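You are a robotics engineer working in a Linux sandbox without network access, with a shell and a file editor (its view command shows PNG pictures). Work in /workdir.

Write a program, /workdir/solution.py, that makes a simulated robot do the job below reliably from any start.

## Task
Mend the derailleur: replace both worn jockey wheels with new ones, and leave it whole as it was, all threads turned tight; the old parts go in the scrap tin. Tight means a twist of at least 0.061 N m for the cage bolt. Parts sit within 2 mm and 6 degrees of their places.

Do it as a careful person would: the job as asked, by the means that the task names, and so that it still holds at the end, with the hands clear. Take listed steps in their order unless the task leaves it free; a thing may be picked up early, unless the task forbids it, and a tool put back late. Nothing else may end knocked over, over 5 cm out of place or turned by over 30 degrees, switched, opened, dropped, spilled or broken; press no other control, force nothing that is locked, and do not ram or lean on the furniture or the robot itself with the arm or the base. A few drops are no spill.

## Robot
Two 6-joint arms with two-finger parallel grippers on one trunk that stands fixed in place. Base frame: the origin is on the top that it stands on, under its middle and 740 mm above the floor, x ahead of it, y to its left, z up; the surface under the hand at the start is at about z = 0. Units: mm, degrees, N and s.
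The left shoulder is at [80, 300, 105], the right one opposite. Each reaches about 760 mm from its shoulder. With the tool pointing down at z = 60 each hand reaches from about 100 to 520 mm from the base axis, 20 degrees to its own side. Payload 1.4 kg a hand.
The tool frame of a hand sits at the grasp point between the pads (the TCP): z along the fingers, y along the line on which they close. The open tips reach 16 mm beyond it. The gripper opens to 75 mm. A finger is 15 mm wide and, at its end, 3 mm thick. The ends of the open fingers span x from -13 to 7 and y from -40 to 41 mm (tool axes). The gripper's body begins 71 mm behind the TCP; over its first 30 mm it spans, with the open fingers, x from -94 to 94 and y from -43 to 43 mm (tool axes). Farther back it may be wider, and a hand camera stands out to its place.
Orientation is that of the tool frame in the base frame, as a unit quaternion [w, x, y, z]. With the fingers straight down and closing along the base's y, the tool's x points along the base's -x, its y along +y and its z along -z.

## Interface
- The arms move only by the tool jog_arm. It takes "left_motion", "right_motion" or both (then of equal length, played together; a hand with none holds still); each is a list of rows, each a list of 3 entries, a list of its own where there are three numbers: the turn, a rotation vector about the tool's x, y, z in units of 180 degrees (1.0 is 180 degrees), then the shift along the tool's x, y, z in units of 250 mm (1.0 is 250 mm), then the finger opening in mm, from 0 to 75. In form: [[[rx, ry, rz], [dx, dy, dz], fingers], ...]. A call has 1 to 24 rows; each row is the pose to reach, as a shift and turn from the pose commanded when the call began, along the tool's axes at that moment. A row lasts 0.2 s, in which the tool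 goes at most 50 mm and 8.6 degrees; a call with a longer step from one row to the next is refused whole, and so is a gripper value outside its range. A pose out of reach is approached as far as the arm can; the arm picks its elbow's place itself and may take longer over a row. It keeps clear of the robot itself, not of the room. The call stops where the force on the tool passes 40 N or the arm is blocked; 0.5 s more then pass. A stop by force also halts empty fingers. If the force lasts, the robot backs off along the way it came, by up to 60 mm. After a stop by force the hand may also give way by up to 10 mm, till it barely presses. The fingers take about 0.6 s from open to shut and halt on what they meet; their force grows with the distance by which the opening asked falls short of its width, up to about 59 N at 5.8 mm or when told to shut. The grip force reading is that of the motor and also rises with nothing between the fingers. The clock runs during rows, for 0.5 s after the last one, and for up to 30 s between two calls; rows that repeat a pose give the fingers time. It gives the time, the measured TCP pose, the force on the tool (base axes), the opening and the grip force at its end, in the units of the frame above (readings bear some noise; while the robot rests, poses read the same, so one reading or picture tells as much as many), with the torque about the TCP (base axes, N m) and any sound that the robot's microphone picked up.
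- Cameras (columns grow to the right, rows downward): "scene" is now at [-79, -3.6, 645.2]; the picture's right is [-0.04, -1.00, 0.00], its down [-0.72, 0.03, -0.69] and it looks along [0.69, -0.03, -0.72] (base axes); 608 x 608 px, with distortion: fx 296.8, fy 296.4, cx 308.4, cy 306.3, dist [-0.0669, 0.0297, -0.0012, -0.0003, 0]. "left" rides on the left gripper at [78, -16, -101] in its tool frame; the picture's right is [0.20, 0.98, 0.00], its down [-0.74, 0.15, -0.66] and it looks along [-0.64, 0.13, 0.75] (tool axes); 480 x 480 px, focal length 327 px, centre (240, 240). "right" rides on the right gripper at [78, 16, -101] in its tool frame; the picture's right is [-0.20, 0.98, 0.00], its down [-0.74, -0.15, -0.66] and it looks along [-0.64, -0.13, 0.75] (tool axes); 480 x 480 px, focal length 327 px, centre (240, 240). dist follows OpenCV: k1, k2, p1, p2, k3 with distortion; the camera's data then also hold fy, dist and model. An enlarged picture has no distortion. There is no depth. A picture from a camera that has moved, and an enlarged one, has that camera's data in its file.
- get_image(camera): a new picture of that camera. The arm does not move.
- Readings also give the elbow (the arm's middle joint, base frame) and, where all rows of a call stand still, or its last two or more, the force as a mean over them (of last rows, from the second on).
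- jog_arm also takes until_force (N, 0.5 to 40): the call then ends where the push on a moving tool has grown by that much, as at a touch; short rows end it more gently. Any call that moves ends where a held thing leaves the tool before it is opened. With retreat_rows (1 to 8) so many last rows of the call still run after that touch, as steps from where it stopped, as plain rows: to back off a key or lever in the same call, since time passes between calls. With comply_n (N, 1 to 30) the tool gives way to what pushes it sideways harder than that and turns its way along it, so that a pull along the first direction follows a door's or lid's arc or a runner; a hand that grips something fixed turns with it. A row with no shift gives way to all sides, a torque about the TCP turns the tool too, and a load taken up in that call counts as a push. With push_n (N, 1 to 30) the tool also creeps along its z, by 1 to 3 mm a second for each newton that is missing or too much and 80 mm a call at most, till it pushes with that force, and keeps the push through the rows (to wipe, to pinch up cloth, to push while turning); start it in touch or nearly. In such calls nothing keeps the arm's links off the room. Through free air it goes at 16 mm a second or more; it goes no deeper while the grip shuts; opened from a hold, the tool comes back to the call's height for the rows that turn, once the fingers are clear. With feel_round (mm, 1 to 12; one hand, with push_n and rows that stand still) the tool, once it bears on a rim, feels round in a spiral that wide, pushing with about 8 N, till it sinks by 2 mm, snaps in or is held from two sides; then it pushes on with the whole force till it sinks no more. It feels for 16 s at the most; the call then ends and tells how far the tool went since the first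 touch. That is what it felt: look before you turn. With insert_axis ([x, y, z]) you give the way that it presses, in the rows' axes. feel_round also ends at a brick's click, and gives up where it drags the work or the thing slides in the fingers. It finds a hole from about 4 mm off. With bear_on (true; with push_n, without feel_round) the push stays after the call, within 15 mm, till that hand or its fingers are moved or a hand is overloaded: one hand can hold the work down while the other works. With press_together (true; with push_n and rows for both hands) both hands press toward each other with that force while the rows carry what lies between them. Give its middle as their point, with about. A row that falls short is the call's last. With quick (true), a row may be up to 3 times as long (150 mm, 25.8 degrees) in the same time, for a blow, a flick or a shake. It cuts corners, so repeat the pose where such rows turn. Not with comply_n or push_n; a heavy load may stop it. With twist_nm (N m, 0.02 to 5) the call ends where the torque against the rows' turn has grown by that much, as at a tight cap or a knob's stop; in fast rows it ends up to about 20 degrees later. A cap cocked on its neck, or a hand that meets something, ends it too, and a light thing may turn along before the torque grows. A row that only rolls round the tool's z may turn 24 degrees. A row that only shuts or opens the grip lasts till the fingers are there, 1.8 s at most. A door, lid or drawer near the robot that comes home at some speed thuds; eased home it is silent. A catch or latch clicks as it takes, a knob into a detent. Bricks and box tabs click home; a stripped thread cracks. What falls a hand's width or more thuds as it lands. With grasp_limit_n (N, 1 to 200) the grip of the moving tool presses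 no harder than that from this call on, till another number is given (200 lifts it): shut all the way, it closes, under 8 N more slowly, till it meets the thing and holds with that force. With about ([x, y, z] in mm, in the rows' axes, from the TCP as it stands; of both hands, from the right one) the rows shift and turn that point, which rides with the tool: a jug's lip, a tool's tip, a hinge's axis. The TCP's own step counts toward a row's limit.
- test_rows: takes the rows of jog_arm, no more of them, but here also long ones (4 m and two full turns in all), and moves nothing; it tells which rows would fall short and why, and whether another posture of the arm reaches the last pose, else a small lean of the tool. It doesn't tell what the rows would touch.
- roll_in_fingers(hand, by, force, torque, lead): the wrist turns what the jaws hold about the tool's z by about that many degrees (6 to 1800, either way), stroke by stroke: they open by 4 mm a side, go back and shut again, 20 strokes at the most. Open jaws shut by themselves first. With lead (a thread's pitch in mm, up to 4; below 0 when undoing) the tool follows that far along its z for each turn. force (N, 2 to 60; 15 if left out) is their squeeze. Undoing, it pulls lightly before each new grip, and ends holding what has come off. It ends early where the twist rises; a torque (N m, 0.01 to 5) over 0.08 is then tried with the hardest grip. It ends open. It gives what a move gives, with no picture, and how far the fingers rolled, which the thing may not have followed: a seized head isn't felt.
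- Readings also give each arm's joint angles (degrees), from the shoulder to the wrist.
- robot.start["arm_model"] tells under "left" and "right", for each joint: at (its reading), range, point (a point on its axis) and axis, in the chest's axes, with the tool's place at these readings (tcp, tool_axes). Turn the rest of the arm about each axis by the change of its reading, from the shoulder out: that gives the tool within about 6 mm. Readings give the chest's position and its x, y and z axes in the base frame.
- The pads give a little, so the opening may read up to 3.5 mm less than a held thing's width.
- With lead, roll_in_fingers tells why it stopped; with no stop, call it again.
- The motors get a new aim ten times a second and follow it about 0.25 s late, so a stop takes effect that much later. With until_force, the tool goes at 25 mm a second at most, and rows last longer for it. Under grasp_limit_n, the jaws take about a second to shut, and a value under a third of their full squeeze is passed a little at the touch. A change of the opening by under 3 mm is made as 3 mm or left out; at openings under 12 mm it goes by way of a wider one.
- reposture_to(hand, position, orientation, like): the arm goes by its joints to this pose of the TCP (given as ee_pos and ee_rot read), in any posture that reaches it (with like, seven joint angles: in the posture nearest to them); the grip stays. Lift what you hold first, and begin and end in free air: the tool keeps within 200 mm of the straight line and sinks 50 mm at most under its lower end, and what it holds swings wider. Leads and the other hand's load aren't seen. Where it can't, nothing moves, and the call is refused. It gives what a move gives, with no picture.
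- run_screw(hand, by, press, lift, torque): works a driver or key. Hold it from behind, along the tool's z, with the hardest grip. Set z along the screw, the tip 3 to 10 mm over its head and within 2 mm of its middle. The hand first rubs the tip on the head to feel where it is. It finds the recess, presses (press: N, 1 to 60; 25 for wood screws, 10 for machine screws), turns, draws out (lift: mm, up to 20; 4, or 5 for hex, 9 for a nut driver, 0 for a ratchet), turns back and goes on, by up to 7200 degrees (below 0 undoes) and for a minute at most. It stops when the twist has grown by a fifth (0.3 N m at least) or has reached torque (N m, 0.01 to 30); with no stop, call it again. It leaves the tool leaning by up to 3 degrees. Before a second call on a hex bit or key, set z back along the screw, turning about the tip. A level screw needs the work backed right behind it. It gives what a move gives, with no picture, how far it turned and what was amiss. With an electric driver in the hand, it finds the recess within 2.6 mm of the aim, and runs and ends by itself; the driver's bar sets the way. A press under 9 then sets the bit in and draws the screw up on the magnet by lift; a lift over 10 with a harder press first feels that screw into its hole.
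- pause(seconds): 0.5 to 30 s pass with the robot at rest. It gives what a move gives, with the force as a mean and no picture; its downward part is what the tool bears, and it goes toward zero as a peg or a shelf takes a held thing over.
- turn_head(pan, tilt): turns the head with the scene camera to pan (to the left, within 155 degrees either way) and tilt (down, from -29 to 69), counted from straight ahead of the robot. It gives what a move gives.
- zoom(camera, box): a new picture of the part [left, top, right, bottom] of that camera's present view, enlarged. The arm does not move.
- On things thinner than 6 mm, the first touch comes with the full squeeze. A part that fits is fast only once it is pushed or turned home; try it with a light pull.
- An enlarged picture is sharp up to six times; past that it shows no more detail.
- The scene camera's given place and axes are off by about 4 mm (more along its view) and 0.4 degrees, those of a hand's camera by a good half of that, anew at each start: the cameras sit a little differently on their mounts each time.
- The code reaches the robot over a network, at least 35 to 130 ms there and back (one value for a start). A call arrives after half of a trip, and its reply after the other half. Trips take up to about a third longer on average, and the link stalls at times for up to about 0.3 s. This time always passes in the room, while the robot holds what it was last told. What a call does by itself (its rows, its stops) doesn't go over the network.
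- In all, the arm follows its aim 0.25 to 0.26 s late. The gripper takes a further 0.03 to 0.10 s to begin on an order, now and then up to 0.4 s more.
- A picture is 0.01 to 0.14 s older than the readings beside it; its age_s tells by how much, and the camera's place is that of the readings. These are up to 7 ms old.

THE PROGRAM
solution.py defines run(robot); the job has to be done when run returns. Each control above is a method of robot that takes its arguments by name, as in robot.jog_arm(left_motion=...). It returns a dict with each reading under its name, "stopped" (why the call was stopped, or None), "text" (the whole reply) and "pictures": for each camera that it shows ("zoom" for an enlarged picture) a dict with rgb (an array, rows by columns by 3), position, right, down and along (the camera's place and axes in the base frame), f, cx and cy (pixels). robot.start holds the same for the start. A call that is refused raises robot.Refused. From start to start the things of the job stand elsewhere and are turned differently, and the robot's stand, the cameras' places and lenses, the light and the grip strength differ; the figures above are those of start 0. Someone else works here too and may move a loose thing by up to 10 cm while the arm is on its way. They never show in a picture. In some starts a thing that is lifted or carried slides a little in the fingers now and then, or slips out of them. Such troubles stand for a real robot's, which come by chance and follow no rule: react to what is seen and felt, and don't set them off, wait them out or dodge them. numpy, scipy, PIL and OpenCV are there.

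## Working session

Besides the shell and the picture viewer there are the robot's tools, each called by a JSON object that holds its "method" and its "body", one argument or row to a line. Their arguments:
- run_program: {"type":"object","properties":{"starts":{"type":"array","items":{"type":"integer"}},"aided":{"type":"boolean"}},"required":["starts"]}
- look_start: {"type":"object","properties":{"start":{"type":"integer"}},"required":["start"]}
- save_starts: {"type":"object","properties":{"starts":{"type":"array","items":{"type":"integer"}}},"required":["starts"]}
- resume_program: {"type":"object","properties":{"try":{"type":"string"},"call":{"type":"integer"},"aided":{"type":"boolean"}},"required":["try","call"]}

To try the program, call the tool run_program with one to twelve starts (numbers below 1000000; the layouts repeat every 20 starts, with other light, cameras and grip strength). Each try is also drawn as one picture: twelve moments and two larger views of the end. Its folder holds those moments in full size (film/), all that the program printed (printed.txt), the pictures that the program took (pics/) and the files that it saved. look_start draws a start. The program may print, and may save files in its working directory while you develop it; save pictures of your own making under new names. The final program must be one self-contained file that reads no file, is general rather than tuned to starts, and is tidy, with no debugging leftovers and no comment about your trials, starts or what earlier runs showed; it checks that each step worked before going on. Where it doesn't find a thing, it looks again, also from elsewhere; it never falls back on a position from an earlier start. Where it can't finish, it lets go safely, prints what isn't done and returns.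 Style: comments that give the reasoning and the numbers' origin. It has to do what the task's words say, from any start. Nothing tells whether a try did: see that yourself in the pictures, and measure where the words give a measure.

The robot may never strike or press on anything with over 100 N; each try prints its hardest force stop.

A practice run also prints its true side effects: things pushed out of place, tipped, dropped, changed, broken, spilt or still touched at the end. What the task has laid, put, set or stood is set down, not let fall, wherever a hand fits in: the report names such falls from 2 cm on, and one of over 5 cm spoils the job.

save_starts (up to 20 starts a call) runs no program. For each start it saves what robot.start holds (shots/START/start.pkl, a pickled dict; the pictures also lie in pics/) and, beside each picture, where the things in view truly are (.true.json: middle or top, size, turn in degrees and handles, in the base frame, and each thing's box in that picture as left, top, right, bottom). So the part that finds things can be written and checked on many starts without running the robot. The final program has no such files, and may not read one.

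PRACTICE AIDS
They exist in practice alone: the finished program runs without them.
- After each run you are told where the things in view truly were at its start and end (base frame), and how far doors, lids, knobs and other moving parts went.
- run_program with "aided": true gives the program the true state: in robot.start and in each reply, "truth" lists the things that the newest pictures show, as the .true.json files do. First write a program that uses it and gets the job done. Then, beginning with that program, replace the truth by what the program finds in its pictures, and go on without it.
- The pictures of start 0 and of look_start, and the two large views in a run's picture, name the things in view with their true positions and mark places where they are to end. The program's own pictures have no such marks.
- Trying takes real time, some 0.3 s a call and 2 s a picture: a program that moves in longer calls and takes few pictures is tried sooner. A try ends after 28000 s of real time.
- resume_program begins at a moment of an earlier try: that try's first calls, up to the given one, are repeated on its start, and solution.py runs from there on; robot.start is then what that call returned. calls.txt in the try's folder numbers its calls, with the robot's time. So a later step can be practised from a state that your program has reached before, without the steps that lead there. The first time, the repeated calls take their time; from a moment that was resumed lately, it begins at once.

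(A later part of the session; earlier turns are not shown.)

```bash
cd /workdir/dev; cat p7_job.py
```

```text
# ----------------------------------------------------------------------------------------------
# The job.  The bolts need so little twist that the fingers turn them by their heads.
# ----------------------------------------------------------------------------------------------
LEAD = 0.8 / 360  # an M5 thread's rise in mm for each degree
THREAD = 2200.0   # degrees from tight to free: 4.9 mm of thread are in the post
TIGHT = 0.061     # N m, from the task


class Job(Handling):
    def __init__(self, robot):
        super().__init__(robot)
        self.out = [0.0, 0.0]  # degrees by which each bolt is undone

    def prepare(self):
        for hand in self.hands:
            fit = find_mount(self.robot.start["pictures"][hand.side], hand.side, self.robot.start[hand.side + "_width"])
            say("mount", hand.side, fit.agreeing, round(fit.share, 2), fit.pose.p - hand.mount.p)  # DEV
            hand.mount = fit.pose
        self.bench.survey()
        for hand in self.hands:
            self.park(hand)
        self.find_tin()
        for hand in reversed(self.hands):
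            self.use(hand)

    def make_room(self):
        """Where the tin leaves no room for a finger beside the bolts' holder, it is pushed a little way off."""
        tin = self.bench.tin
        hole = min(tin.inverse()(np.c_[HOLES, (0, 0)])[:, :2], key=lambda hole: (np.abs(hole) - TIN_HALF).max())
        gap, axis = max((abs(hole[axis]) - TIN_HALF[axis], axis) for axis in (0, 1))
        if gap < 15:  # an open finger reaches 13 mm from the bolt
            outward = tin.R[:, axis] * np.sign(hole[axis])
            start = vec(*(tin.p + (TIN_HALF[axis] + 14) * outward)[:2], HOLDER_TOP + 3.5)
            square = tin.yaw + 90 * (1 - axis)  # the shut fingers push with the back of one of them
            hand, yaw = min(((hand, hand.bearing(start) + wrap(square - hand.bearing(start), 180)) for hand in self.hands),
                            key=lambda way: way[0].lean(way[0].at(start, way[1])))
            self.use(hand)
            self.hover(hand, start, yaw, 0)
            hand.move(hand.at(start, yaw), 30)
            hand.settle(hand.at(start, yaw), 2, (-1, 1))
            hand.move(hand.at(start - (10 + 21 - gap) * outward, yaw), 15)  # 10 mm till it touches
            self.find_tin()

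    # -- the bolts ------------------------------------------------------------------------------
    def sweep(self, hand, place):
        """The widest range of headings, up to half a turn, over which a hand stands upright on a place."""
        yaws, best, run = hand.bearing(np.r_[place, 0]) + np.arange(-110, 111, 10), [0], []
        for yaw in yaws:
            run = run + [yaw] if hand.lean(tips_at(place, PLATE_Z + 8, yaw)) < 2.5 else []
            best = max(best, run, key=len)
        middle, half = (best[0] + best[-1]) / 2, min(90.0, max(0.0, (best[-1] - best[0]) / 2 - 5))
        return middle - half, middle + half

    def bolt_hand(self, index):
        """The hand that turns a bolt in the fewest strokes, of those that reach its hole in the holder,
        and the two headings of its strokes."""
        ways, bolt = [], self.bench.bolts[index]
        for hand in [hand for hand in self.hands if hand.load is bolt] or self.hands:
            low, high = self.sweep(hand, self.bench.posts[index])
            cost = self.approach(hand, bolt, self.holder_seats(bolt)[0].pose, 10)[0]
            ways.append((cost - (high - low) / 40 + 0.5 * (hand is not self.working), hand, low, high))
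        say("bolt hand", [(w[1].side, np.array([w[0], *w[2:]])) for w in ways])  # DEV
        return min(ways, key=lambda way: way[0])[1:]

    def see_hole(self, hand, index):
        """Where one of the plate's holes seems to be, if the plate lies on the posts as it should."""
        guess, hole = level(self.bench.plate.pose.p, PLATE_Z, self.bench.plate.pose.yaw), vec(0, 72 * index - 36, 0)
        view = hand.zoom(guess(hole), 20)
        fit = find_part(view, PLATE.shape, guess, spread_of((2, 2, 0.01), 0.01), self.bench.hulls(self.bench.parts[2:]), wide=5)
        note_fit("hole %d" % index, view, fit, guess)  # DEV
        if fit.share < 0.4:
            raise Trouble("the cage plate is not on its posts")
        return fit.pose(hole)

    def tips_on(self, out):
        """The fingertips' height on a bolt that is so many degrees out: on its head, clear of the plate."""
        return PLATE_Z + 2.0 + 0.75 * LEAD * np.clip(out, 0, THREAD)

    def turn_bolt(self, index, degrees, **limit):
        """Turns a bolt out (or, below 0, in) stroke by stroke, and lets go.  Tells whether a limit on the twist ended it."""
        hand, low, high = self.bolt_hand(index)
        bolt, way = self.bench.bolts[index], 1 if degrees > 0 else -1
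        first, last = (low, high)[::way]
        self.use(hand)
        if hand.load is None:
            self.hover(hand, vec(*self.bench.posts[index], PLATE_Z + 15), first, BOLT.opening)
            self.bench.posts[index] = self.see_hole(hand, index)[:2]
            hand.move(tips_at(self.bench.posts[index], self.tips_on(self.out[index]), first), 30)
        count = int(np.ceil(abs(degrees) / (high - low)))
        for stroke in range(1, count + 1):
            place = self.bench.posts[index]
            if hand.load is None:
                hand.settle(tips_at(place, self.tips_on(self.out[index]), first), 1.5, (-0.9, 0.9), 8)
            hand.load = None
            ended = hand.swing(place, self.tips_on(self.out[index] + last - first), last, 0, grasp_limit_n=FULL_GRIP, **limit)
            show(hand, "stroke %d %d" % (index, self.out[index]))  # DEV
            if abs(hand.width - BOLT.width) > 2.5:
                raise Trouble("the %s is not between the fingers" % bolt.name)
            self.out[index] += last - first + wrap(hand.pose.yaw - last + 90 * way) - 90 * way
            bolt.pose = level(place, BOLT_Z + LEAD * np.clip(self.out[index], 0, THREAD))
            if ended or stroke == count:
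                hand.fingers(BOLT.opening)
                hand.move(hand.pose.shifted(z=12), 40)
                return ended
            hand.swing(place, self.tips_on(self.out[index]), first, BOLT.opening)
            if stroke % 4 == 1 and hand.look():  # the derailleur gives way a little in its cradle
                self.bench.posts[index] = self.see_hole(hand, index)[:2]

    def ease(self, index):
        if self.out[index] < THREAD / 2:
            self.turn_bolt(index, THREAD / 2 - self.out[index])

    def unscrew(self, index):
        """Undoes a bolt and stands it in the holder.  It is free if the plate stays down when it is lifted."""
        bolt = self.bench.bolts[index]
        if bolt.pose.p[2] >= BOLT_Z and not any(hand.load for hand in self.hands):
            self.turn_bolt(index, max(THREAD + 200 - self.out[index], 360))
            hand = self.working
            self.grasp(hand, bolt, hand.pose.yaw)
            start, before = hand.pose, self.see_hole(hand, index)
            hand.grip.p[0] = start.inverse()(vec(*before[:2], bolt.pose.p[2]))[0]
            hand.move(start.shifted(z=5), 15)
            hand.look()
            moved = norm(self.see_hole(hand, index) - before)
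            say("lift test %.1f, rose %.1f" % (moved, hand.pose.p[2] - start.p[2]))  # DEV
            if moved > 2 or hand.move(start.shifted(z=13), 20) or hand.pose.p[2] < start.p[2] + 7:
                raise self.put_back(hand, start)
        self.move_part(bolt, self.holder_seats(bolt))

    def start_bolt(self, index):
        """Sets a bolt into its hole and gives it half of its turns, which leave the plate free to shift."""
        bolt, (hand, low, high) = self.bench.bolts[index], self.bolt_hand(index)
        if bolt.pose.p[2] < BOLT_Z or hand.load:
            self.use(hand)
            if hand.load is None:
                self.take(hand, bolt, self.approach(hand, bolt, bolt.pose)[1])
                self.see_load(hand)
            self.hover(hand, vec(*self.bench.posts[index], PLATE_Z + 16), high)
            self.bench.posts[index] = self.see_hole(hand, index)[:2]
            mouth = BOLT_Z + LEAD * THREAD
            self.insert(hand, Seat(level(self.bench.posts[index], mouth), PLATE_Z - mouth), high)
            self.out[index], bolt.pose = THREAD, level(self.bench.posts[index], mouth)
        if self.out[index] > THREAD / 2:
            self.turn_bolt(index, THREAD / 2 - self.out[index])

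    def tighten(self, index):
        """Runs a bolt in till the twist rises, nips it up with twice the twist that is asked for, and then
        checks that it stands up to a third more than that.  The fingers slip before it can be stripped."""
        if not self.turn_bolt(index, -2 * THREAD, twist_nm=1.3 * TIGHT):
            raise Trouble("the %s does not draw in" % self.bench.bolts[index].name)
        self.out[index] = 0.0
        self.turn_bolt(index, -1, twist_nm=2 * TIGHT)
        if not self.turn_bolt(index, -1, twist_nm=1.3 * TIGHT):
            raise Trouble("the %s is not tight" % self.bench.bolts[index].name)
        check(self, self.working, self.bench.bolts[index])  # DEV

    # -- the plate and the wheels ---------------------------------------------------------------
    def plate_off(self):
        self.carry(self.bench.plate, lambda: [Seat(level(RAILS, RAIL_TOP + 3))])

    def scrap(self, index):
        wheel, other = self.bench.worn[index], self.bench.worn[1 - index]

        def seats():
            places = [self.bench.tin(vec(x, 0, TIN_FLOOR + 4)) for x in (-26, 26)]
            return [Seat(Pose(place)) for place in places if norm(place - other.pose.p) > 30]

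        if wheel.pose.p[2] > WHEEL_Z - 2:
            wheel.pose = level(self.bench.posts[index], WHEEL_Z)
        self.carry(wheel, seats)

    def fit_wheel(self, index):
        self.carry(self.bench.new[index], lambda: [Seat(level(self.bench.posts[index], WHEEL_Z), 10)], [index])

    def plate_on(self):
        """Sets the plate on the posts.  An end that stands on its post instead of round it is 2 mm high,
        and so seems to lie in different places from two sides."""
        def seats():
            a, b = self.bench.posts
            return [Seat(level((a + b) / 2, PLATE_Z, np.degrees(np.arctan2(a[0] - b[0], b[1] - a[1]))), 2.0)]

        plate = self.bench.plate
        self.carry(plate, seats, [0, 1])
        hand, places, slants = self.working, [], []
        for yaw in self.sweep(hand, plate.pose.p[:2]):
            self.hover(hand, plate.pose.p + up(18), yaw, 75)
            places.append(np.array([self.see_hole(hand, index) for index in (0, 1)]))
            sights = (hand.pose @ hand.mount).p - places[-1]
            slants.append(sights / sights[:, 2:])
        apart = slants[0] - slants[1]
        heights = ((places[1] - places[0]) * apart).sum(1) / (apart ** 2).sum(1)
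        say("plate heights", heights, places[0][:, :2].ravel(), places[1][:, :2].ravel(), np.ravel(self.bench.posts))  # DEV
        if heights.max() > 1.1:
            plate.pose = plate.pose.shifted(z=heights.mean())
            self.plate_off()
            raise Trouble("the cage plate did not sit on its posts")

    def steps(self):
        """The first bolt stays half in while the other is worked, so that the plate is always held."""
        return [("finding the board", self.prepare),
                ("making room at the holder", self.make_room),
                ("easing the right cage bolt", self.ease, 0),
                ("taking out the left cage bolt", self.unscrew, 1),
                ("taking out the right cage bolt", self.unscrew, 0),
                ("taking off the cage plate", self.plate_off),
                ("scrapping the right worn wheel", self.scrap, 0),
                ("scrapping the left worn wheel", self.scrap, 1),
                ("fitting the right new wheel", self.fit_wheel, 0),
                ("fitting the left new wheel", self.fit_wheel, 1),
                ("putting the cage plate back", self.plate_on),
                ("starting the right cage bolt", self.start_bolt, 0),
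                ("starting the left cage bolt", self.start_bolt, 1),
                ("tightening the left cage bolt", self.tighten, 1),
                ("tightening the right cage bolt", self.tighten, 0)]

    def recover(self, trouble):
        """Gets the working hand clear, and finds a lost part again."""
        hand = self.working
        if hand:
            if hand.load is None:
                hand.fingers(min(75, hand.width + 12))
            hand.move(hand.pose.shifted(z=max(0.0, CLEAR_Z - hand.place[2])), 40)
        if isinstance(trouble, Lost):
            snapshot(self)  # DEV
            raise trouble  # DEV

    def attempt(self, step, *arguments):
        for _ in range(4):
            try:
                return step(*arguments)
            except (Trouble, self.robot.Refused) as trouble:
                say("TROUBLE", trouble, CALLS)  # DEV
                last = trouble
                self.recover(trouble)
        raise last

    def do(self, first=0):
        steps = self.steps()
        for number, (name, *step) in enumerate(steps):
            if number < first:  # DEV
                continue  # DEV
            say("STEP", number, name, CALLS)  # DEV
            checkpoint("%d" % number, self.robot, self)  # DEV
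            try:
                self.attempt(*step)
            except (Trouble, self.robot.Refused) as trouble:
                print("Stopped: %s.  Not done: %s." % (trouble, "; ".join(name for name, *_ in steps[number:])))
                break
        else:
            print("Both jockey wheels are replaced and both bolts are tight.")
        for last_step in (self.lay_aside, self.withdraw):
            try:
                self.attempt(last_step)
            except (Trouble, self.robot.Refused) as trouble:
                print("Not cleared away: %s." % trouble)
```

```bash
cd /workdir; ls runs | tail -20; cat dev/lg.sh; cat dev/sends.py; cat dev/mock.py; dev/lg.sh 032_start20 220 | head -230
```

```text
023_start0
024_start0
025_start0
026_start0
027_start0
028_start0
029_start0
029_start12
029_start14
029_start6
030_start12
031_start12
032_start20
032_start21
032_start26
032_start27
032_start32
032_start33
032_start34
032_start38
#!/bin/bash
sed 's/np.float64//g' /workdir/runs/$1/dev.txt | grep -v "^CHECKPOINT\|^bolt hand" | cut -c1-${2:-200}
import pickle, sys, numpy as np
np.set_printoptions(precision=2, suppress=True, linewidth=200)
run=sys.argv[1]; S=pickle.load(open('/workdir/runs/%s/sends.pkl'%run,'rb'))
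for a,b in zip(sys.argv[2::2],sys.argv[3::2]):
    for s in S:
        if float(a)<=s['t']<=float(b): print(s['side'][0], s['t'], len(s['cs']), 'dq', s['q1']-s['q0'], 'q1-c', s['q1']-s['cs'][-1], 'w', s['w'], 'F', s['F'], 'T', s['T'], (s['stopped'] or '')[:40])
    print()
"""Dry run of the whole logic on ideal kinematics, with the vision stubbed out; checks clearances."""
import sys, os, pickle, json, time, tempfile
os.chdir(tempfile.mkdtemp())
src=''.join(open('/workdir/dev/'+f).read() for f in 'p1_geo.py p2_model.py p3_vis.py p4_hand.py p5_bench.py p6_job.py p7_job.py devhooks.py'.split())
exec(compile(src,'sol','exec'))
LOG=[]
def say(*a): LOG.append(' '.join(str(x) for x in a))
def nothing(*a,**k): pass
note_look=note_fit=check=checkpoint=snapshot=note_send=nothing
class Refused(Exception): pass
class Mock:
    Refused=Refused
    def __init__(s,n):
        s.start=pickle.load(open(f'/workdir/shots/{n}/start.pkl','rb')); s.r={k:v for k,v in s.start.items()}; s.r['stopped']=None; s.r['text']=''
        T=json.load(open(f'/workdir/shots/{n}/pics/000_scene.true.json'))['things']
        s.board=Pose([*next(t for t in T if 'board' in t['name'])['centre'][:2],0])
        t=next(t for t in T if 'tin' in t['name'] and 'centre' in t and 'goal' not in t['name']); s.tin=level(s.board.inverse()(t['centre']),9,t['yaw']+90); s.worst={}
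    def jog_arm(s,**k):
        side='left' if 'left_motion' in k else 'right'; h=next(h for h in s.job.hands if h.side==side); rows=k[side+'_motion']; assert len(rows)<=24
        last=Pose(); q=h.q; lim=3 if k.get('quick') else 1
        for rot,sh,w in rows:
            p=Pose(np.array(sh)*250,turn(np.array(rot)*np.pi)); st=last.step_to(p); last=p
            assert norm(st[:3])<=50*lim and np.degrees(norm(st[3:]))<=8.6*lim, st
            c=h.command@p; q=h.joints_at(c,q); s.r['time']+=.2
            if h.arm.margins(q).min()<0: say('  !! joint range',q)
            t=h.pose_at(q,h.state); out=t(hand_outline(max(w,h.width) if w else h.width)[::3])
            for name,sol in (('tall',DRIVER+BEHIND),('tin',placed(TIN_WALLS,s.tin)),('fix',FIXTURES[1:]+DERAILLEUR)):
                d=room_between(out,sol)
                if d<s.worst.get(name,(99,))[0]: s.worst[name]=(round(d,1),s.step)
        s.r['time']+=.5
        if w==0 and not s.step.startswith('make'):
            tip=t(vec(0,0,15)); part=h.load or min(s.job.bench.parts,key=lambda p:norm(p.pose.p+up(p.kind.tips)-tip)); w=part.kind.width
        x,y,z,ww=Rotation.from_matrix(c.R).as_quat(); qq=np.insert(q,2,0)
        s.r.update({side+'_ee_pos':c.p,side+'_ee_rot':[ww,x,y,z],side+'_joint angles':qq,side+'_width':w})
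        s.r['stopped']='torque' if 'twist_nm' in k and s.job.out[s.idx]<=0 else None
        return dict(s.r)
def go(n):
    global find_mount, find_part
    m=Mock(n); job=m.job=Job(m); B=job.bench; m.step=''; m.idx=0; del LOG[:]
    Hand.TRAIL=np.zeros(6)
    for h in job.hands: h.trail=Hand.TRAIL
    class V:
        def __init__(s,h): s.camera=h.pose@h.mount
        def colours(s,g): return np.ones((2,3,3))
    def look(h): h.seen_at=h.q.copy(); return V(h)
    Hand.look=look; Hand.zoom=lambda h,*a,**k:V(h)
    find_mount=lambda pic,side,w: Fit(nominal_mount(side),100,100)
    find_part=lambda v,shape,guess,*a,**k: Fit(guess,100,100)
    def survey(b): b.board=m.board; return 1
    def see_tin(b,v,guess=None):
        if m.step.startswith('make_room') and not guess: m.tin=m.tin.shifted(x=15)
        return m.tin,1.0
    Bench.survey=survey; Bench.see_tin=see_tin
    att=job.attempt
    def attempt(step,*a):
        m.step=step.__name__+str(a); m.idx=a[0] if a else 0
        if step.__name__=='plate_off' and hasattr(m,'moved'): m.tin=m.moved
        return att(step,*a)
    job.attempt=attempt
    if 'HOOK' in globals(): HOOK(m,job)
    t=time.time(); job.do()
    print('== layout',n,'board',m.board.p,'tin',m.tin.p,m.tin.yaw,'robot time %.0f cpu %.0f'%(m.r['time'],time.time()-t),m.worst)
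    for l in LOG:
        if l.startswith(('choose','TROUBLE','  !!')) and len(sys.argv)<4 or l.startswith(('TROUBLE','  !!')) or l.startswith('bolt hand') and len(sys.argv)<3: print('  ',l[:200])
if __name__=='__main__':
    for n in sys.argv[1:]: go(int(n))
STEP 0 finding the board [0, 0]
mount right 78 0.85 [-0.51 -0.26 -0.01]
mount left 75 0.82 [ 2.68 -1.98 -2.18]
  fit 0 board 659 0.84 [333.82 -59.64  -4.78] yaw -0.1 tilt 0.6 moved [0. 0. 0.] [0. 0. 0.]
  fit 1 board 663 0.85 [333.88 -59.55  -4.84] yaw -0.1 tilt 0.5 moved [0. 0. 0.] [0. 0. 0.]
  tin [  50.  -217.5    9. ] -0.0 1.46 None
STEP 1 making room at the holder [15, 40.5]
STEP 2 easing the right cage bolt [15, 40.5]
  fit 2 hole 0 55 0.87 [-39.79   0.13  58.  ] yaw 0.0 tilt 0.0 moved [0.21 0.13 0.  ] [-0. -0.  0.]
stroke 0 0 r t 59.1 tip [-40.07 -37.02  61.32] yaw 131.5 tilt 0.5 w 6.9 grip 59.3 F [1.4 2.  0.5] T [-0.02, 0.0, -0.1]  
  fit 3 hole 0 37 0.95 [-38.96  -0.31  58.  ] yaw -0.0 tilt 0.0 moved [ 1.04 -0.31  0.  ] [ 0.  0. -0.]
stroke 0 179 r t 67.5 tip [-39.92 -37.31  61.04] yaw 131.7 tilt 0.3 w 6.9 grip 58.8 F [-0.6 -0.5  0.2] T [-0.02, 0.01, -0.07]  
stroke 0 359 r t 75.7 tip [-41.88 -35.5   60.82] yaw 132.0 tilt 0.4 w 6.6 grip 58.9 F [0.8 1.7 1. ] T [-0.04, 0.11, -0.02]  
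stroke 0 540 r t 83.7 tip [-41.21 -36.05  60.94] yaw 131.8 tilt 0.4 w 6.6 grip 58.6 F [3.3 4.8 0.4] T [-0.06, 0.09, -0.03]  
stroke 0 720 r t 91.7 tip [-41.09 -35.85  61.42] yaw 131.8 tilt 0.3 w 6.6 grip 58.9 F [0.9 1.6 0.4] T [-0.04, 0.1, -0.05]  
  fit 4 hole 0 37 0.88 [-38.8   -0.78  58.  ] yaw -0.0 tilt 0.0 moved [ 1.2  -0.78  0.  ] [ 0.  0. -0.]
stroke 0 900 r t 100.1 tip [-40.46 -36.42  61.39] yaw 131.7 tilt 0.3 w 6.6 grip 59.0 F [2.2 3.1 0.7] T [-0.05, 0.14, -0.03]  
stroke 0 1080 r t 108.2 tip [-40.22 -36.39  61.85] yaw 131.9 tilt 0.2 w 6.6 grip 58.8 F [2.2 2.9 0.9] T [-0.06, 0.14, -0.03]  
STEP 3 taking out the left cage bolt [40, 111.4]
  fit 5 hole 1 26 0.59 [-39.48  -0.94  58.  ] yaw -0.0 tilt 0.0 moved [ 0.52 -0.94  0.  ] [ 0. -0. -0.]
stroke 1 0 r t 131.3 tip [-42.11  36.58  61.4 ] yaw 140.6 tilt 0.4 w 6.9 grip 59.1 F [1.9 3.1 2.2] T [-0.02, 0.1, 0.01]  
  fit 6 hole 1 26 0.76 [-39.3   -0.32  58.  ] yaw -0.0 tilt 0.0 moved [ 0.7  -0.32  0.  ] [ 0. -0. -0.]
stroke 1 180 r t 141.2 tip [-40.71  35.55  61.02] yaw 140.5 tilt 0.4 w 6.9 grip 59.1 F [1.6 1.3 0.2] T [0.05, -0.05, -0.07]  
stroke 1 360 r t 156.2 tip [-39.56  35.29  61.29] yaw 140.5 tilt 0.3 w 6.9 grip 59.1 F [2.4 3.2 1.1] T [0.03, 0.02, -0.03]  
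stroke 1 540 r t 164.3 tip [-41.27  36.08  60.76] yaw 140.6 tilt 0.2 w 6.9 grip 59.1 F [1.5 3.  1.1] T [0.02, 0.12, -0.04]  
stroke 1 721 r t 179.3 tip [-39.05  34.65  62.81] yaw 140.3 tilt 0.4 w 6.0 grip 59.2 F [1.7 2.9 2.4] T [-0.07, 0.08, -0.04]  
  fit 7 hole 1 28 0.85 [-39.38  -0.14  58.  ] yaw 0.0 tilt 0.0 moved [ 0.62 -0.14  0.  ] [ 0. -0.  0.]
stroke 1 901 r t 189.2 tip [-40.93  35.89  62.05] yaw 140.2 tilt 0.2 w 6.6 grip 58.8 F [2.  2.7 1.3] T [0.02, 0.0, -0.05]  
stroke 1 1081 r t 199.9 tip [-40.33  35.54  63.34] yaw 140.6 tilt 0.2 w 6.0 grip 58.2 F [0.7 2.1 0.5] T [0.01, 0.0, -0.04]  
stroke 1 1261 r t 212.2 tip [-41.4   35.88  62.21] yaw 140.2 tilt 0.5 w 6.6 grip 59.2 F [2.5 1.9 1.6] T [-0.03, 0.06, -0.07]  
stroke 1 1441 r t 227.1 tip [-41.27  35.54  62.07] yaw 140.3 tilt 0.8 w 6.6 grip 59.2 F [1.7 3.  0.2] T [0.01, 0.06, -0.01]  
  fit 8 hole 1 33 0.97 [-40.17  -0.01  58.  ] yaw -0.0 tilt 0.0 moved [-0.17 -0.01  0.  ] [ 0. -0. -0.]
stroke 1 1621 r t 242.6 tip [-40.92  35.3   62.43] yaw 140.7 tilt 0.5 w 6.6 grip 58.6 F [2.  3.3 1.2] T [-0.1, 0.07, -0.07]  
stroke 1 1801 r t 253.6 tip [-40.63  35.71  63.16] yaw 140.3 tilt 0.6 w 6.6 grip 59.2 F [2.2 3.  0.4] T [0.02, 0.01, -0.03]  
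stroke 1 1981 r t 261.7 tip [-41.6   36.44  63.7 ] yaw 140.3 tilt 0.3 w 6.6 grip 58.5 F [1.7 2.6 1.6] T [0.0, 0.04, -0.02]  
stroke 1 2161 r t 271.1 tip [-41.57  36.4   64.  ] yaw 140.5 tilt 0.4 w 6.6 grip 58.8 F [2.  3.  1.4] T [-0.01, 0.06, -0.03]  
  fit 9 hole 1 30 1.0 [-40.27   0.61  58.  ] yaw 0.0 tilt 0.0 moved [-0.27  0.61  0.  ] [-0. -0.  0.]
stroke 1 2341 r t 283.8 tip [-41.59  36.92  64.09] yaw 140.4 tilt 0.5 w 6.9 grip 59.2 F [1.9 2.8 1.1] T [-0.06, 0.06, -0.01]  
holds left cage bolt [-0.81  0.   24.1 ] r t 298.0 tip [-39.93  35.75  63.99] yaw 140.6 tilt 0.2 w 6.9 grip 46.6 F [ 0.3 -1.1 -0.4] T [-0.01, 0.02, -0.02]  
  fit 10 hole 1 23 0.77 [-40.47   1.05  58.  ] yaw -0.0 tilt 0.0 moved [-0.47  1.05  0.  ] [ 0.  0. -0.]
  fit 11 hole 1 31 0.79 [-40.2    0.92  58.  ] yaw 0.0 tilt 0.0 moved [-0.2   0.92  0.  ] [0. 0. 0.]
lift test 0.3, rose 4.4
choose left cage bolt [1.44] right [ -95. -101.   19.] (None, (38.674558629007265))
  tin [  47.5 -215.     9. ] -0.0 0.53 [-2.5  2.5  0. ]
  fit 12 held left cage bolt 20 1.0 [ -95.45 -101.78   39.07] yaw -102.0 tilt 0.1 moved [-0.33 -0.55  0.11] [0. 0. 0.]
   hop left cage bolt [0. 0.] [-0.84 -0.69 -3.18] F 1 t 319
  home left cage bolt [-0.08 -0.43 -0.8 ]
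DONE left cage bolt [ -95. -101.   19.] t 324.4 calls 149 [([239.0, -156.0, 26.0], -155.0, 0), ([294.0, -90.0, 60.0], 93.0, 0)]
STEP 4 taking out the right cage bolt [149, 324.4]
  fit 13 hole 0 47 0.89 [-40.62   0.98  58.  ] yaw -0.0 tilt 0.0 moved [-0.62  0.98  0.  ] [-0. -0. -0.]
stroke 0 1260 r t 343.7 tip [-41.13 -36.03  63.22] yaw 131.4 tilt 0.6 w 6.6 grip 59.5 F [2.7 2.1 1.8] T [0.07, -0.02, -0.03]  
  fit 14 hole 0 39 0.89 [-40.25   0.23  58.  ] yaw -0.0 tilt 0.0 moved [-0.25  0.23  0.  ] [-0. -0. -0.]
stroke 0 1440 r t 354.9 tip [-40.86 -35.34  63.51] yaw 131.5 tilt 0.3 w 6.6 grip 59.6 F [3.8 1.7 0.6] T [-0.02, 0.05, -0.07]  
stroke 0 1620 r t 363.0 tip [-40.67 -35.27  63.13] yaw 131.6 tilt 0.3 w 6.6 grip 59.2 F [2.4 1.2 0.4] T [-0.01, 0.03, -0.04]  
stroke 0 1800 r t 370.8 tip [-40.89 -36.07  63.02] yaw 131.3 tilt 0.1 w 6.6 grip 59.5 F [2.4 2.9 0.7] T [-0.03, 0.04, -0.09]  
stroke 0 1980 r t 380.3 tip [-40.34 -36.41  64.02] yaw 131.5 tilt 0.3 w 6.6 grip 59.0 F [1.8 1.3 0.4] T [0.06, -0.03, 0.0]  
  fit 15 hole 0 33 0.94 [-40.4   -0.38  58.  ] yaw -0.0 tilt 0.0 moved [-0.4  -0.38  0.  ] [-0. -0. -0.]
stroke 0 2160 r t 388.7 tip [-40.28 -35.94  63.81] yaw 131.5 tilt 0.3 w 6.6 grip 59.2 F [2.  3.  0.6] T [-0.03, 0.01, -0.03]  
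stroke 0 2340 r t 399.5 tip [-40.76 -36.1   63.62] yaw 131.8 tilt 0.2 w 6.6 grip 58.6 F [1.5 0.5 0.3] T [0.02, -0.01, -0.05]  
holds right cage bolt [-0.51  0.   24.74] r t 410.6 tip [-39.82 -36.58  64.63] yaw 131.8 tilt 0.2 w 6.6 grip 52.3 F [-1.2 -0.7 -0.1] T [0.02, -0.08, -0.03]  
  fit 16 hole 0 36 0.77 [-39.57  -0.65  58.  ] yaw -0.0 tilt 0.0 moved [ 0.43 -0.65  0.  ] [-0. -0. -0.]
  fit 17 hole 0 33 0.73 [-39.58  -0.81  58.  ] yaw -0.0 tilt 0.0 moved [ 0.42 -0.81 -0.  ] [-0.  0. -0.]
lift test 0.2, rose 4.7
choose right cage bolt [1.44] right [ -95. -129.   19.] (None, (32.64736302979196))
  tin [  45. -215.    9.] -0.0 0.94 [-2.5  0.   0. ]
  fit 18 held right cage bolt 19 1.0 [ -93.36 -128.7    39.34] yaw -99.3 tilt 0.3 moved [0.26 0.04 0.09] [0. 0. 0.]
   hop right cage bolt [0. 0.] [-1.49 -0.81 -5.1 ] F -1 t 434
  home right cage bolt [-0.28 -0.67 -0.55]
DONE right cage bolt [ -95. -129.   19.] t 439.4 calls 211 [([239.0, -156.0, 26.0], -155.0, 0), ([239.0, -184.0, 26.0], -179.0, 0)]
STEP 5 taking off the cage plate [211, 439.4]
choose cage plate [  inf  1.72 91.04   inf] right [ -84. -215.   24.] (90.0, 90.0)
choose cage plate [  inf  1.72 91.04   inf] right [ -84. -215.   24.] (90.0, 90.0)
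  fit 19 cage plate 136 0.63 [-39.34  -0.46  58.32] yaw -0.3 tilt 0.6 moved [ 0.66 -0.46  0.32] [ 0.57  0.02 -0.25]
  fit 20 cage plate 79 0.66 [-39.47  -0.12  58.68] yaw 0.3 tilt 0.7 moved [-0.14  0.34  0.36] [-0.1  -0.57  0.5 ]
holds cage plate [-0.78  0.09  8.72] r t 453.5 tip [-39.42  -0.91  52.4 ] yaw 89.6 tilt 0.2 w 15.0 grip 35.3 F [1.7 1.7 0.6] T [0.0, 0.06, -0.01]  
  tin [  45. -215.    9.] -0.0 0.61 [0. 0. 0.]
  fit 21 held cage plate 84 0.71 [ -84.31 -213.78   46.42] yaw 0.1 tilt 0.1 moved [-0.05  0.06 -0.05] [-0.08 -0.11 -0.03]
  fit 22 cage plate 131 0.65 [ -83.45 -215.6    23.8 ] yaw -0.5 tilt 0.5 moved [ 0.13 -1.01 -0.2 ] [-0.39  0.28 -0.55]
DONE cage plate [ -83.45 -215.6    23.8 ] t 471.7 calls 235 [([251.0, -271.0, 22.0], -90.0, 0)]
STEP 6 scrapping the right worn wheel [235, 471.7]
choose right worn wheel [ 0.95  1.17 91.8  92.02] right [  19. -215.   17.] ((41.714929169878246), (0.1965603466568382))
choose right worn wheel [ 0.95  1.17 91.8  92.02] right [  19. -215.   17.] ((41.714929169878246), (0.1965603466568382))
holds right worn wheel [ 0.95  0.08 11.94] r t 498.4 tip [-39.63 -35.8   46.95] yaw 41.7 tilt 0.3 w 46.2 grip 35.2 F [0.6 1.  0.7] T [-0.01, 0.02, -0.03]  
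  tin [  45. -215.    9.] 2.0 0.82 [0. 0. 0.]
  fit 23 held right worn wheel 88 0.44 [  20.04 -215.67   47.04] yaw -46.1 tilt 0.5 moved [-0.03 -0.07  0.35] [ 0.36 -0.14 -4.43]
  look 42 right t 517.5 fit 25 0.93 tip [  20.84 -215.42   29.38] surprise [ 0.05 -0.56 -0.13] yaw 0.2 tilt 0.7 chi -1
  fit 24 right worn wheel 111 0.53 [  20.4  -215.24   17.16] yaw -46.8 tilt 1.3 moved [-0.06 -1.12  0.16] [ 0.76 -1.01 -0.91]
DONE right worn wheel [  20.4  -215.24   17.16] t 519.7 calls 260 [([295.0, -19.0, 50.0], -90.0, 0), ([356.0, -270.0, 17.0], -131.0, 0)]
STEP 7 scrapping the left worn wheel [260, 519.7]
choose left worn wheel [ 0.53 91.23] right [  70.98 -214.09   17.  ] ((55.38648341155161), (-0.44018241830295324))
choose left worn wheel [ 0.53 91.23] right [  70.98 -214.09   17.  ] ((55.38648341155161), (-0.44018241830295324))
holds left worn wheel [ 0.02  0.27 12.4 ] r t 540.1 tip [-40.03  36.47  47.4 ] yaw 55.6 tilt 0.3 w 47.1 grip 35.1 F [-1.1 -1.3 -0.6] T [-0.01, 0.01, -0.02]  
  tin [  47.5 -217.5    9. ] 2.0 0.64 [ 2.5 -2.5  0. ]
  fit 25 held left worn wheel 106 0.52 [  70.54 -214.75   46.74] yaw -61.1 tilt 0.1 moved [-0.57 -0.3  -0.26] [-0.23  0.13 -4.76]
  fit 26 left worn wheel 121 0.52 [  71.88 -214.28   17.04] yaw -61.1 tilt 0.6 moved [ 0.04 -0.36  0.04] [ 0.48 -0.42 -0.28]
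DONE left worn wheel [  71.88 -214.28   17.04] t 561.8 calls 283 [([407.0, -269.0, 17.0], -145.0, 0), ([356.0, -270.0, 17.0], -131.0, 0)]
STEP 8 fitting the right new wheel [283, 561.8]
choose right new wheel [0.6 1.1] right [-40.4  -36.38  50.  ] ((62.59401388954615), (41.714929169878246))
  fit 27 post 0 88 1.0 [-40.95 -36.34  56.  ] yaw -0.0 tilt 0.0 moved [-0.54  0.03  0.  ] [-0. -0. -0.]
choose right new wheel [0.49 1.01] right [-40.95 -36.34  50.  ] ((62.59401388954615), (41.78678048126767))
  tin [  47.5 -217.5    9. ] 2.0 0.00 [0. 0. 0.]
  fit 28 right new wheel 240 0.9 [-69.66 145.42  24.92] yaw -8.2 tilt 0.4 moved [ 0.34  0.42 -0.08] [ 0.31 -0.18 -8.21]
  fit 29 right new wheel 212 0.9 [-69.42 144.91  24.74] yaw -8.3 tilt 0.3 moved [ 0.24 -0.51 -0.18] [-0.05 -0.03 -0.07]
holds right new wheel [-0.09 -0.04 12.98] r t 598.1 tip [-69.5  144.86  22.71] yaw 62.6 tilt 0.4 w 47.4 grip 35.4 F [-2.4 -4.4 -0.4] T [0.06, -0.02, -0.06]  
  fit 30 held right new wheel 211 0.89 [-40.2  -37.5   67.02] yaw -29.1 tilt 0.1 moved [ 0.05  0.04 -0.06] [0.1  0.02 0.03]
   hop right new wheel [0. 0.] [ 0.22 -0.15 -3.03] F 0 t 617
  home right new wheel [ 0.77  0.16 -0.41]
  fit 31 right new wheel 231 0.9 [-40.05 -35.97  49.8 ] yaw -29.0 tilt 0.2 moved [ 0.13  0.22 -0.2 ] [ 0.19 -0.15  0.  ]
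DONE right new wheel [-40.05 -35.97  49.8 ] t 622.9 calls 324 [([295.0, -91.0, 50.0], -111.0, 0), ([265.0, 175.0, 25.0], -90.0, 0)]
STEP 9 fitting the left new wheel [324, 622.9]
choose left new wheel [3.1  0.37] left [-40.27  36.61  50.  ] ((-32.60588283562234), (-109.36202592795169))
  fit 32 post 1 88 1.0 [-40.2   36.39  56.  ] yaw 0.0 tilt 0.0 moved [ 0.07 -0.22  0.  ] [-0.  0.  0.]
choose left new wheel [3.1  0.37] left [-40.2   36.39  50.  ] ((-32.60588283562234), (-109.3726727309586))
  tin [  47.5 -217.5    9. ] 2.0 0.00 [0. 0. 0.]
  fit 33 left new wheel 213 0.9 [-69.17 229.95  24.71] yaw -8.3 tilt 0.3 moved [ 0.83 -0.05 -0.29] [ 0.25 -0.12 -8.28]
  fit 34 left new wheel 176 0.86 [-68.81 230.05  24.76] yaw -8.1 tilt 0.5 moved [0.36 0.11 0.05] [ 0.16 -0.22  0.18]
holds left new wheel [ 0.38  0.13 12.56] l t 663.9 tip [-68.56 229.73  22.32] yaw -32.8 tilt 0.3 w 47.1 grip 35.5 F [-0.7  0.1  0.4] T [0.02, -0.02, 0.01]  
  fit 35 held left new wheel 177 0.86 [-39.39  38.14  65.63] yaw -84.6 tilt 0.3 moved [-0.    0.05  0.12] [ 0.16 -0.06  0.03]
   hop left new wheel [0. 0.] [-0.69  0.63 -1.39] F 0 t 689
   hop left new wheel [0. 0.] [ 0.38 -0.68 -1.7 ] F 0 t 696
   hop left new wheel [0. 0.] [-0.9   0.86 -1.64] F 3 t 704
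  fit 36 held left new wheel 173 0.86 [-38.21  37.67  64.42] yaw -84.6 tilt 2.7 moved [ 0.01  0.14 -0.93] [-2.72  0.82  0.11]
   hop left new wheel [0.7 0. ] [-0.65 -0.23 -1.81] F -0 t 714
   hop left new wheel [0.22 0.67] [ 0.94  0.33 -1.49] F 2 t 722
   hop left new wheel [-0.57  0.41] [-0.48  0.79 -1.31] F -0 t 729
   hop left new wheel [-0.57 -0.41] [-0.88  0.2  -6.49] F -1 t 736
  home left new wheel [ 0.29  0.07 -0.08]
  fit 37 left new wheel 210 0.9 [-39.92  36.61  49.74] yaw -84.3 tilt 0.3 moved [-0.01  0.16 -0.26] [-0.14  0.31  0.14]
DONE left new wheel [-39.92  36.61  49.74] t 741.8 calls 400 [([295.0, -91.0, 50.0], -111.0, 0), ([295.0, -18.0, 50.0], -166.0, 0)]
STEP 10 putting the cage plate back [400, 741.8]
choose cage plate [  inf  1.5  91.25   inf] right [-40.57   0.02  58.  ] (89.52294115204188, 89.41246661306604)
  fit 38 post 0 74 0.84 [-41.26 -36.13  56.  ] yaw -0.0 tilt 0.0 moved [-0.31  0.22 -0.  ] [-0.  0. -0.]
  fit 39 post 1 88 1.0 [-40.49  35.99  56.  ] yaw -0.0 tilt 0.0 moved [-0.29 -0.4   0.  ] [ 0.  0. -0.]
choose cage plate [  inf  1.53 91.29   inf] right [-40.87  -0.07  58.  ] (89.52294115204188, 89.38681174406383)
  tin [  47.5 -215.     9. ] 2.0 0.45 [0.  2.5 0. ]
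  fit 40 cage plate 145 0.7 [ -83.62 -216.89   23.69] yaw -0.5 tilt 0.8 moved [-0.17 -1.29 -0.11] [-0.26  0.2  -0.04]
  fit 41 cage plate 80 0.7 [ -82.84 -216.73   23.54] yaw -0.2 tilt 0.6 moved [ 0.78  0.16 -0.15] [0.73 0.14 0.31]
holds cage plate [-0.9   0.11 10.53] r t 777.8 tip [ -82.73 -217.62   19.06] yaw 89.4 tilt 0.2 w 15.0 grip 37.6 F [-0.6  0.2  0. ] T [-0.01, 0.01, 0.0]  
  fit 42 held cage plate 69 0.59 [-40.77  -0.3   65.85] yaw -0.5 tilt 0.2 moved [-0.09 -0.04  0.1 ] [-0.02 -0.12  0.06]
   hop cage plate [0. 0.] [-0.3   0.11 -0.55] F 1 t 794
   hop cage plate [0. 0.] [-0.59  0.23 -1.11] F 1 t 798
   hop cage plate [0. 0.] [-0.15  0.89 -0.01] F 2 t 806
  fit 43 held cage plate 83 0.7 [-40.82  -0.47  63.49] yaw -0.5 tilt 0.5 moved [-0.06 -0.04  0.05] [ 0.59 -0.08 -0.03]
   hop cage plate [0.7 0. ] [ 1.25  0.55 -0.38] F 3 t 815
   hop cage plate [0.22 0.67] [-0.26  0.61 -0.57] F 0 t 821
   hop cage plate [-0.57  0.41] [-0.34  1.05 -0.93] F 2 t 828
   hop cage plate [-0.57 -0.41] [-1.22  0.05 -0.36] F 1 t 835
   hop cage plate [ 0.22 -0.67] [-0.64  0.06 -1.36] F -1 t 841
  home cage plate [-0.1  -0.08  0.65]
  fit 44 cage plate 146 0.7 [-40.52  -0.27  58.2 ] yaw -1.0 tilt 0.4 moved [ 0.45 -0.13  0.2 ] [ 0.35  0.28 -0.5 ]
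DONE cage plate [-40.52  -0.27  58.2 ] t 845.7 calls 473 [([295.0, -55.0, 56.0], -91.0, 0)]
  fit 45 hole 0 74 0.85 [-40.41   0.08  58.  ] yaw -1.0 tilt 0.0 moved [ 0.11  0.35 -0.  ] [ 0.  0. -0.]
  fit 46 hole 1 73 0.83 [-40.67   0.23  58.  ] yaw -1.0 tilt 0.0 moved [-0.15  0.5   0.  ] [ 0. -0.  0.]
  fit 47 hole 0 80 0.93 [-40.46  -0.05  58.  ] yaw -1.0 tilt 0.0 moved [ 0.06  0.22 -0.  ] [ 0. -0. -0.]
  fit 48 hole 1 82 0.94 [-40.71   0.43  58.  ] yaw -1.0 tilt 0.0 moved [-0.2  0.7  0. ] [ 0.  0. -0.]
plate heights [-0.07  0.16] [-41.01 -35.92 -40.07  36.23] [-41.06 -36.05 -40.12  36.43] [-41.26 -36.13 -40.49  35.99]
STEP 11 starting the right cage bolt [484, 863.3]
  tin [  47.5 -215.     9. ] 2.0 0.33 [0. 0. 0.]
holds right cage bolt [ 0.27  0.   24.89] r t 882.8 tip [ -94.5  -129.24   28.89] yaw 32.5 tilt 0.4 w 6.0 grip 52.6 F [0.3 0.2 0. ] T [0.01, -0.02, 0.02]  
  fit 49 held right cage bolt 23 1.0 [ -95.51 -129.43   31.12] yaw -0.0 tilt 0.1 moved [-0.96 -0.57 -0.06] [-0. -0. -0.]
  fit 50 hole 0 57 0.84 [-39.82  -0.63  58.  ] yaw -1.0 tilt 0.0 moved [ 0.7  -0.36  0.  ] [-0. -0. -0.]
  fit 51 held right cage bolt 23 1.0 [-41.15 -36.8   70.21] yaw 99.3 tilt 0.2 moved [-0.02  0.01  0.02] [-0. -0.  0.]
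   hop right cage bolt [0. 0.] [-0.06  0.33 -2.67] F -0 t 907
  home right cage bolt [ 0.96 -0.13  0.56]
stroke 0 2200 r t 912.7 tip [-39.98 -37.37  65.66] yaw -48.3 tilt 0.1 w 6.0 grip 51.9 F [2.4 1.2 2.3] T [-0.09, 0.01, 0.05]  
  fit 52 hole 0 24 0.75 [-39.37  -1.17  58.  ] yaw -1.0 tilt 0.0 moved [ 1.15 -0.9   0.  ] [ 0. -0.  0.]
stroke 0 2019 r t 922.5 tip [-40.23 -37.26  63.67] yaw -48.3 tilt 0.1 w 6.6 grip 59.1 F [2.3 2.5 0.6] T [-0.03, 0.04, 0.04]  
stroke 0 1839 r t 930.6 tip [-40.79 -36.33  63.2 ] yaw -48.6 tilt 0.5 w 6.6 grip 59.3 F [3.4 2.4 0.5] T [0.04, 0.01, 0.07]  
stroke 0 1659 r t 938.6 tip [-40.56 -36.56  62.81] yaw -48.1 tilt 0.4 w 6.6 grip 58.9 F [1.9 2.  0.3] T [-0.1, 0.02, 0.05]  
stroke 0 1479 r t 946.6 tip [-40.3  -36.73  62.72] yaw -48.4 tilt 0.3 w 6.6 grip 59.4 F [3.1 2.6 2.2] T [-0.12, 0.08, 0.02]  
  fit 53 hole 0 23 0.85 [-39.51  -1.51  58.  ] yaw -1.0 tilt 0.0 moved [ 1.01 -1.24 -0.  ] [0. 0. 0.]
stroke 0 1299 r t 955.0 tip [-39.98 -36.77  62.38] yaw -48.4 tilt 0.3 w 6.6 grip 58.4 F [1.2 2.4 0.5] T [-0.02, -0.03, 0.01]  
stroke 0 1119 r t 963.1 tip [-39.67 -37.28  61.97] yaw -48.5 tilt 0.4 w 6.6 grip 58.7 F [1.7 2.4 1.1] T [-0.07, 0.04, 0.0]  
STEP 12 starting the left cage bolt [533, 966.4]
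  tin [  47.5 -215.     9. ] 2.0 0.41 [0. 0. 0.]
holds left cage bolt [ 0.16  0.   25.1 ] r t 983.8 tip [ -94.44 -101.5    29.1 ] yaw 38.6 tilt 0.3 w 6.9 grip 41.9 F [-0.6 -1.1  0.3] T [0.01, 0.0, 0.05]  
  fit 54 held left cage bolt 23 1.0 [ -95.13 -102.19   31.74] yaw -0.1 tilt 0.1 moved [-0.84 -0.58 -0.08] [-0. -0.  0.]
  fit 55 hole 1 58 0.83 [-40.31  -0.24  58.  ] yaw -1.0 tilt 0.0 moved [0.21 0.03 0.  ] [-0.  0.  0.]
  fit 56 held left cage bolt 22 1.0 [-37.9   34.43  71.02] yaw 101.4 tilt 0.0 moved [-0.01  0.04  0.03] [ 0. -0. -0.]
   hop left cage bolt [0. 0.] [-1.48  0.34 -1.29] F 2 t 1002
   hop left cage bolt [0. 0.] [-1.03  0.03 -1.09] F 2 t 1009
   hop left cage bolt [0. 0.] [-1.09  0.06 -0.98] F 3 t 1016
  fit 57 held left cage bolt 26 1.0 [-38.43  34.22  66.4 ] yaw 102.1 tilt 0.3 moved [ 0.38 -0.77 -0.21] [ 0. -0. -0.]
   hop left cage bolt [0.7 0. ] [-0.19 -1.39 -1.57] F 2 t 1023
   hop left cage bolt [0.22 0.67] [-0.1  -0.07 -1.32] F 2 t 1030
   hop left cage bolt [-0.57  0.41] [-0.49 -0.08 -1.43] F 1 t 1037
   hop left cage bolt [-0.57 -0.41] [-0.49 -0.25 -1.27] F 0 t 1044
   hop left cage bolt [ 0.22 -0.67] [-0.52 -0.18 -1.48] F 1 t 1051
  fit 58 held left cage bolt 25 1.0 [-37.68  35.36  67.32] yaw 101.7 tilt 0.2 moved [ 0.23 -0.33 -0.1 ] [ 0.  0. -0.]
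   hop left cage bolt [0. 0.] [0.19 0.3  0.05] F 1 t 1059
   hop left cage bolt [0. 0.] [-0.21  0.65  0.36] F 3 t 1066
  fit 59 held left cage bolt 26 1.0 [-37.46  37.56  69.26] yaw 101.9 tilt 0.4 moved [ 0.2  -0.18 -0.04] [-0.  0.  0.]
   hop left cage bolt [1.3 0. ] [0.5  0.11 0.06] F 2 t 1078
   hop left cage bolt [0.92 0.92] [-0.28  0.49  0.14] F 2 t 1085
   hop left cage bolt [0.  1.3] [-0.37  0.88  0.13] F 2 t 1093
   hop left cage bolt [-0.92  0.92] [-0.84  0.65  0.16] F 2 t 1096
   hop left cage bolt [-1.3  0. ] [-0.85  0.98  0.32] F 2 t 1103
   hop left cage bolt [-0.92 -0.92] [-0.9   0.89  0.03] F 2 t 1110
   hop left cage bolt [-0.  -1.3] [-0.69  0.23  0.36] F 1 t 1117
   hop left cage bolt [ 0.92 -0.92] [ 0.36 -0.28  0.12] F 2 t 1122
  fit 60 held left cage bolt 24 0.92 [-39.61  35.09  69.45] yaw 101.7 tilt 0.2 moved [ 0.03 -0.04 -0.03] [-0.  0. -0.]
   hop left cage bolt [0.7 0. ] [0.76 0.84 2.24] F 4 t 1133
   hop left cage bolt [0.22 0.67] [1.3  0.98 2.26] F 3 t 1138
   hop left cage bolt [-0.57  0.41] [-0.69 -0.67 -0.49] F 3 t 1145
   hop left cage bolt [-0.57 -0.41] [-1.01 -0.82 -0.8 ] F -0 t 1152
   hop left cage bolt [ 0.22 -0.67] [-0.67 -0.76 -0.56] F 3 t 1159
  fit 61 held left cage bolt 25 0.96 [-38.07  34.24  63.65] yaw 102.1 tilt 0.7 moved [ 0.43 -0.22  0.01] [-0.  0. -0.]
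   hop left cage bolt [2. 0.] [1.88 0.85 2.13] F 4 t 1170
   hop left cage bolt [1.73 1.  ] [ 0.58 -0.99 -1.03] F 0 t 1177
   hop left cage bolt [1.   1.73] [ 0.46 -0.09 -0.99] F 2 t 1184
   hop left cage bolt [0. 2.] [-0.18  0.29 -0.75] F 1 t 1191
   hop left cage bolt [-1.    1.73] [ 0.26  0.1  -1.1 ] F 1 t 1198
   hop left cage bolt [-1.73  1.  ] [-0.15  0.08 -1.12] F 1 t 1205
   hop left cage bolt [-2.  0.] [-0.87 -0.03 -0.99] F 1 t 1212
   hop left cage bolt [-1.73 -1.  ] [-0.24 -1.   -0.9 ] F 0 t 1219
   hop left cage bolt [-1.   -1.73] [-0.05 -0.43 -1.08] F -0 t 1226
   hop left cage bolt [-0. -2.] [-0.3  -1.71 -1.01] F 2 t 1231
   hop left cage bolt [ 1.   -1.73] [ 0.7  -1.68 -1.06] F 2 t 1238
   hop left cage bolt [ 1.73 -1.  ] [ 1.47 -1.89 -1.1 ] F 0 t 1245
TROUBLE the left cage bolt does not go into its place [736, 1246.9]
  fit 62 hole 1 56 0.8 [-40.06  -0.22  58.  ] yaw -1.0 tilt 0.0 moved [ 0.46  0.05 -0.  ] [ 0. -0.  0.]
  fit 63 held left cage bolt 25 1.0 [-39.19  35.59  69.81] yaw 101.6 tilt 0.1 moved [-0.5   0.68  0.11] [-0.  0. -0.]
   hop left cage bolt [0. 0.] [-0.65 -0.15 -1.09] F 2 t 1259
   hop left cage bolt [0. 0.] [-1.    0.14 -1.06] F 2 t 1266
   hop left cage bolt [0. 0.] [-0.7  -0.1  -0.97] F 2 t 1273
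  fit 64 held left cage bolt 25 0.96 [-38.08  34.02  68.02] yaw 101.6 tilt 0.1 moved [ 0.   -0.27 -0.14] [ 0. -0.  0.]
   hop left cage bolt [0.7 0. ] [-0.65 -0.91 -1.18] F 0 t 1282
   hop left cage bolt [0.22 0.67] [-0.78  0.31 -1.18] F 3 t 1289
   hop left cage bolt [-0.57  0.41] [-0.65 -0.25 -1.26] F 1 t 1296
   hop left cage bolt [-0.57 -0.41] [-1.37 -0.17 -1.07] F 2 t 1303
```

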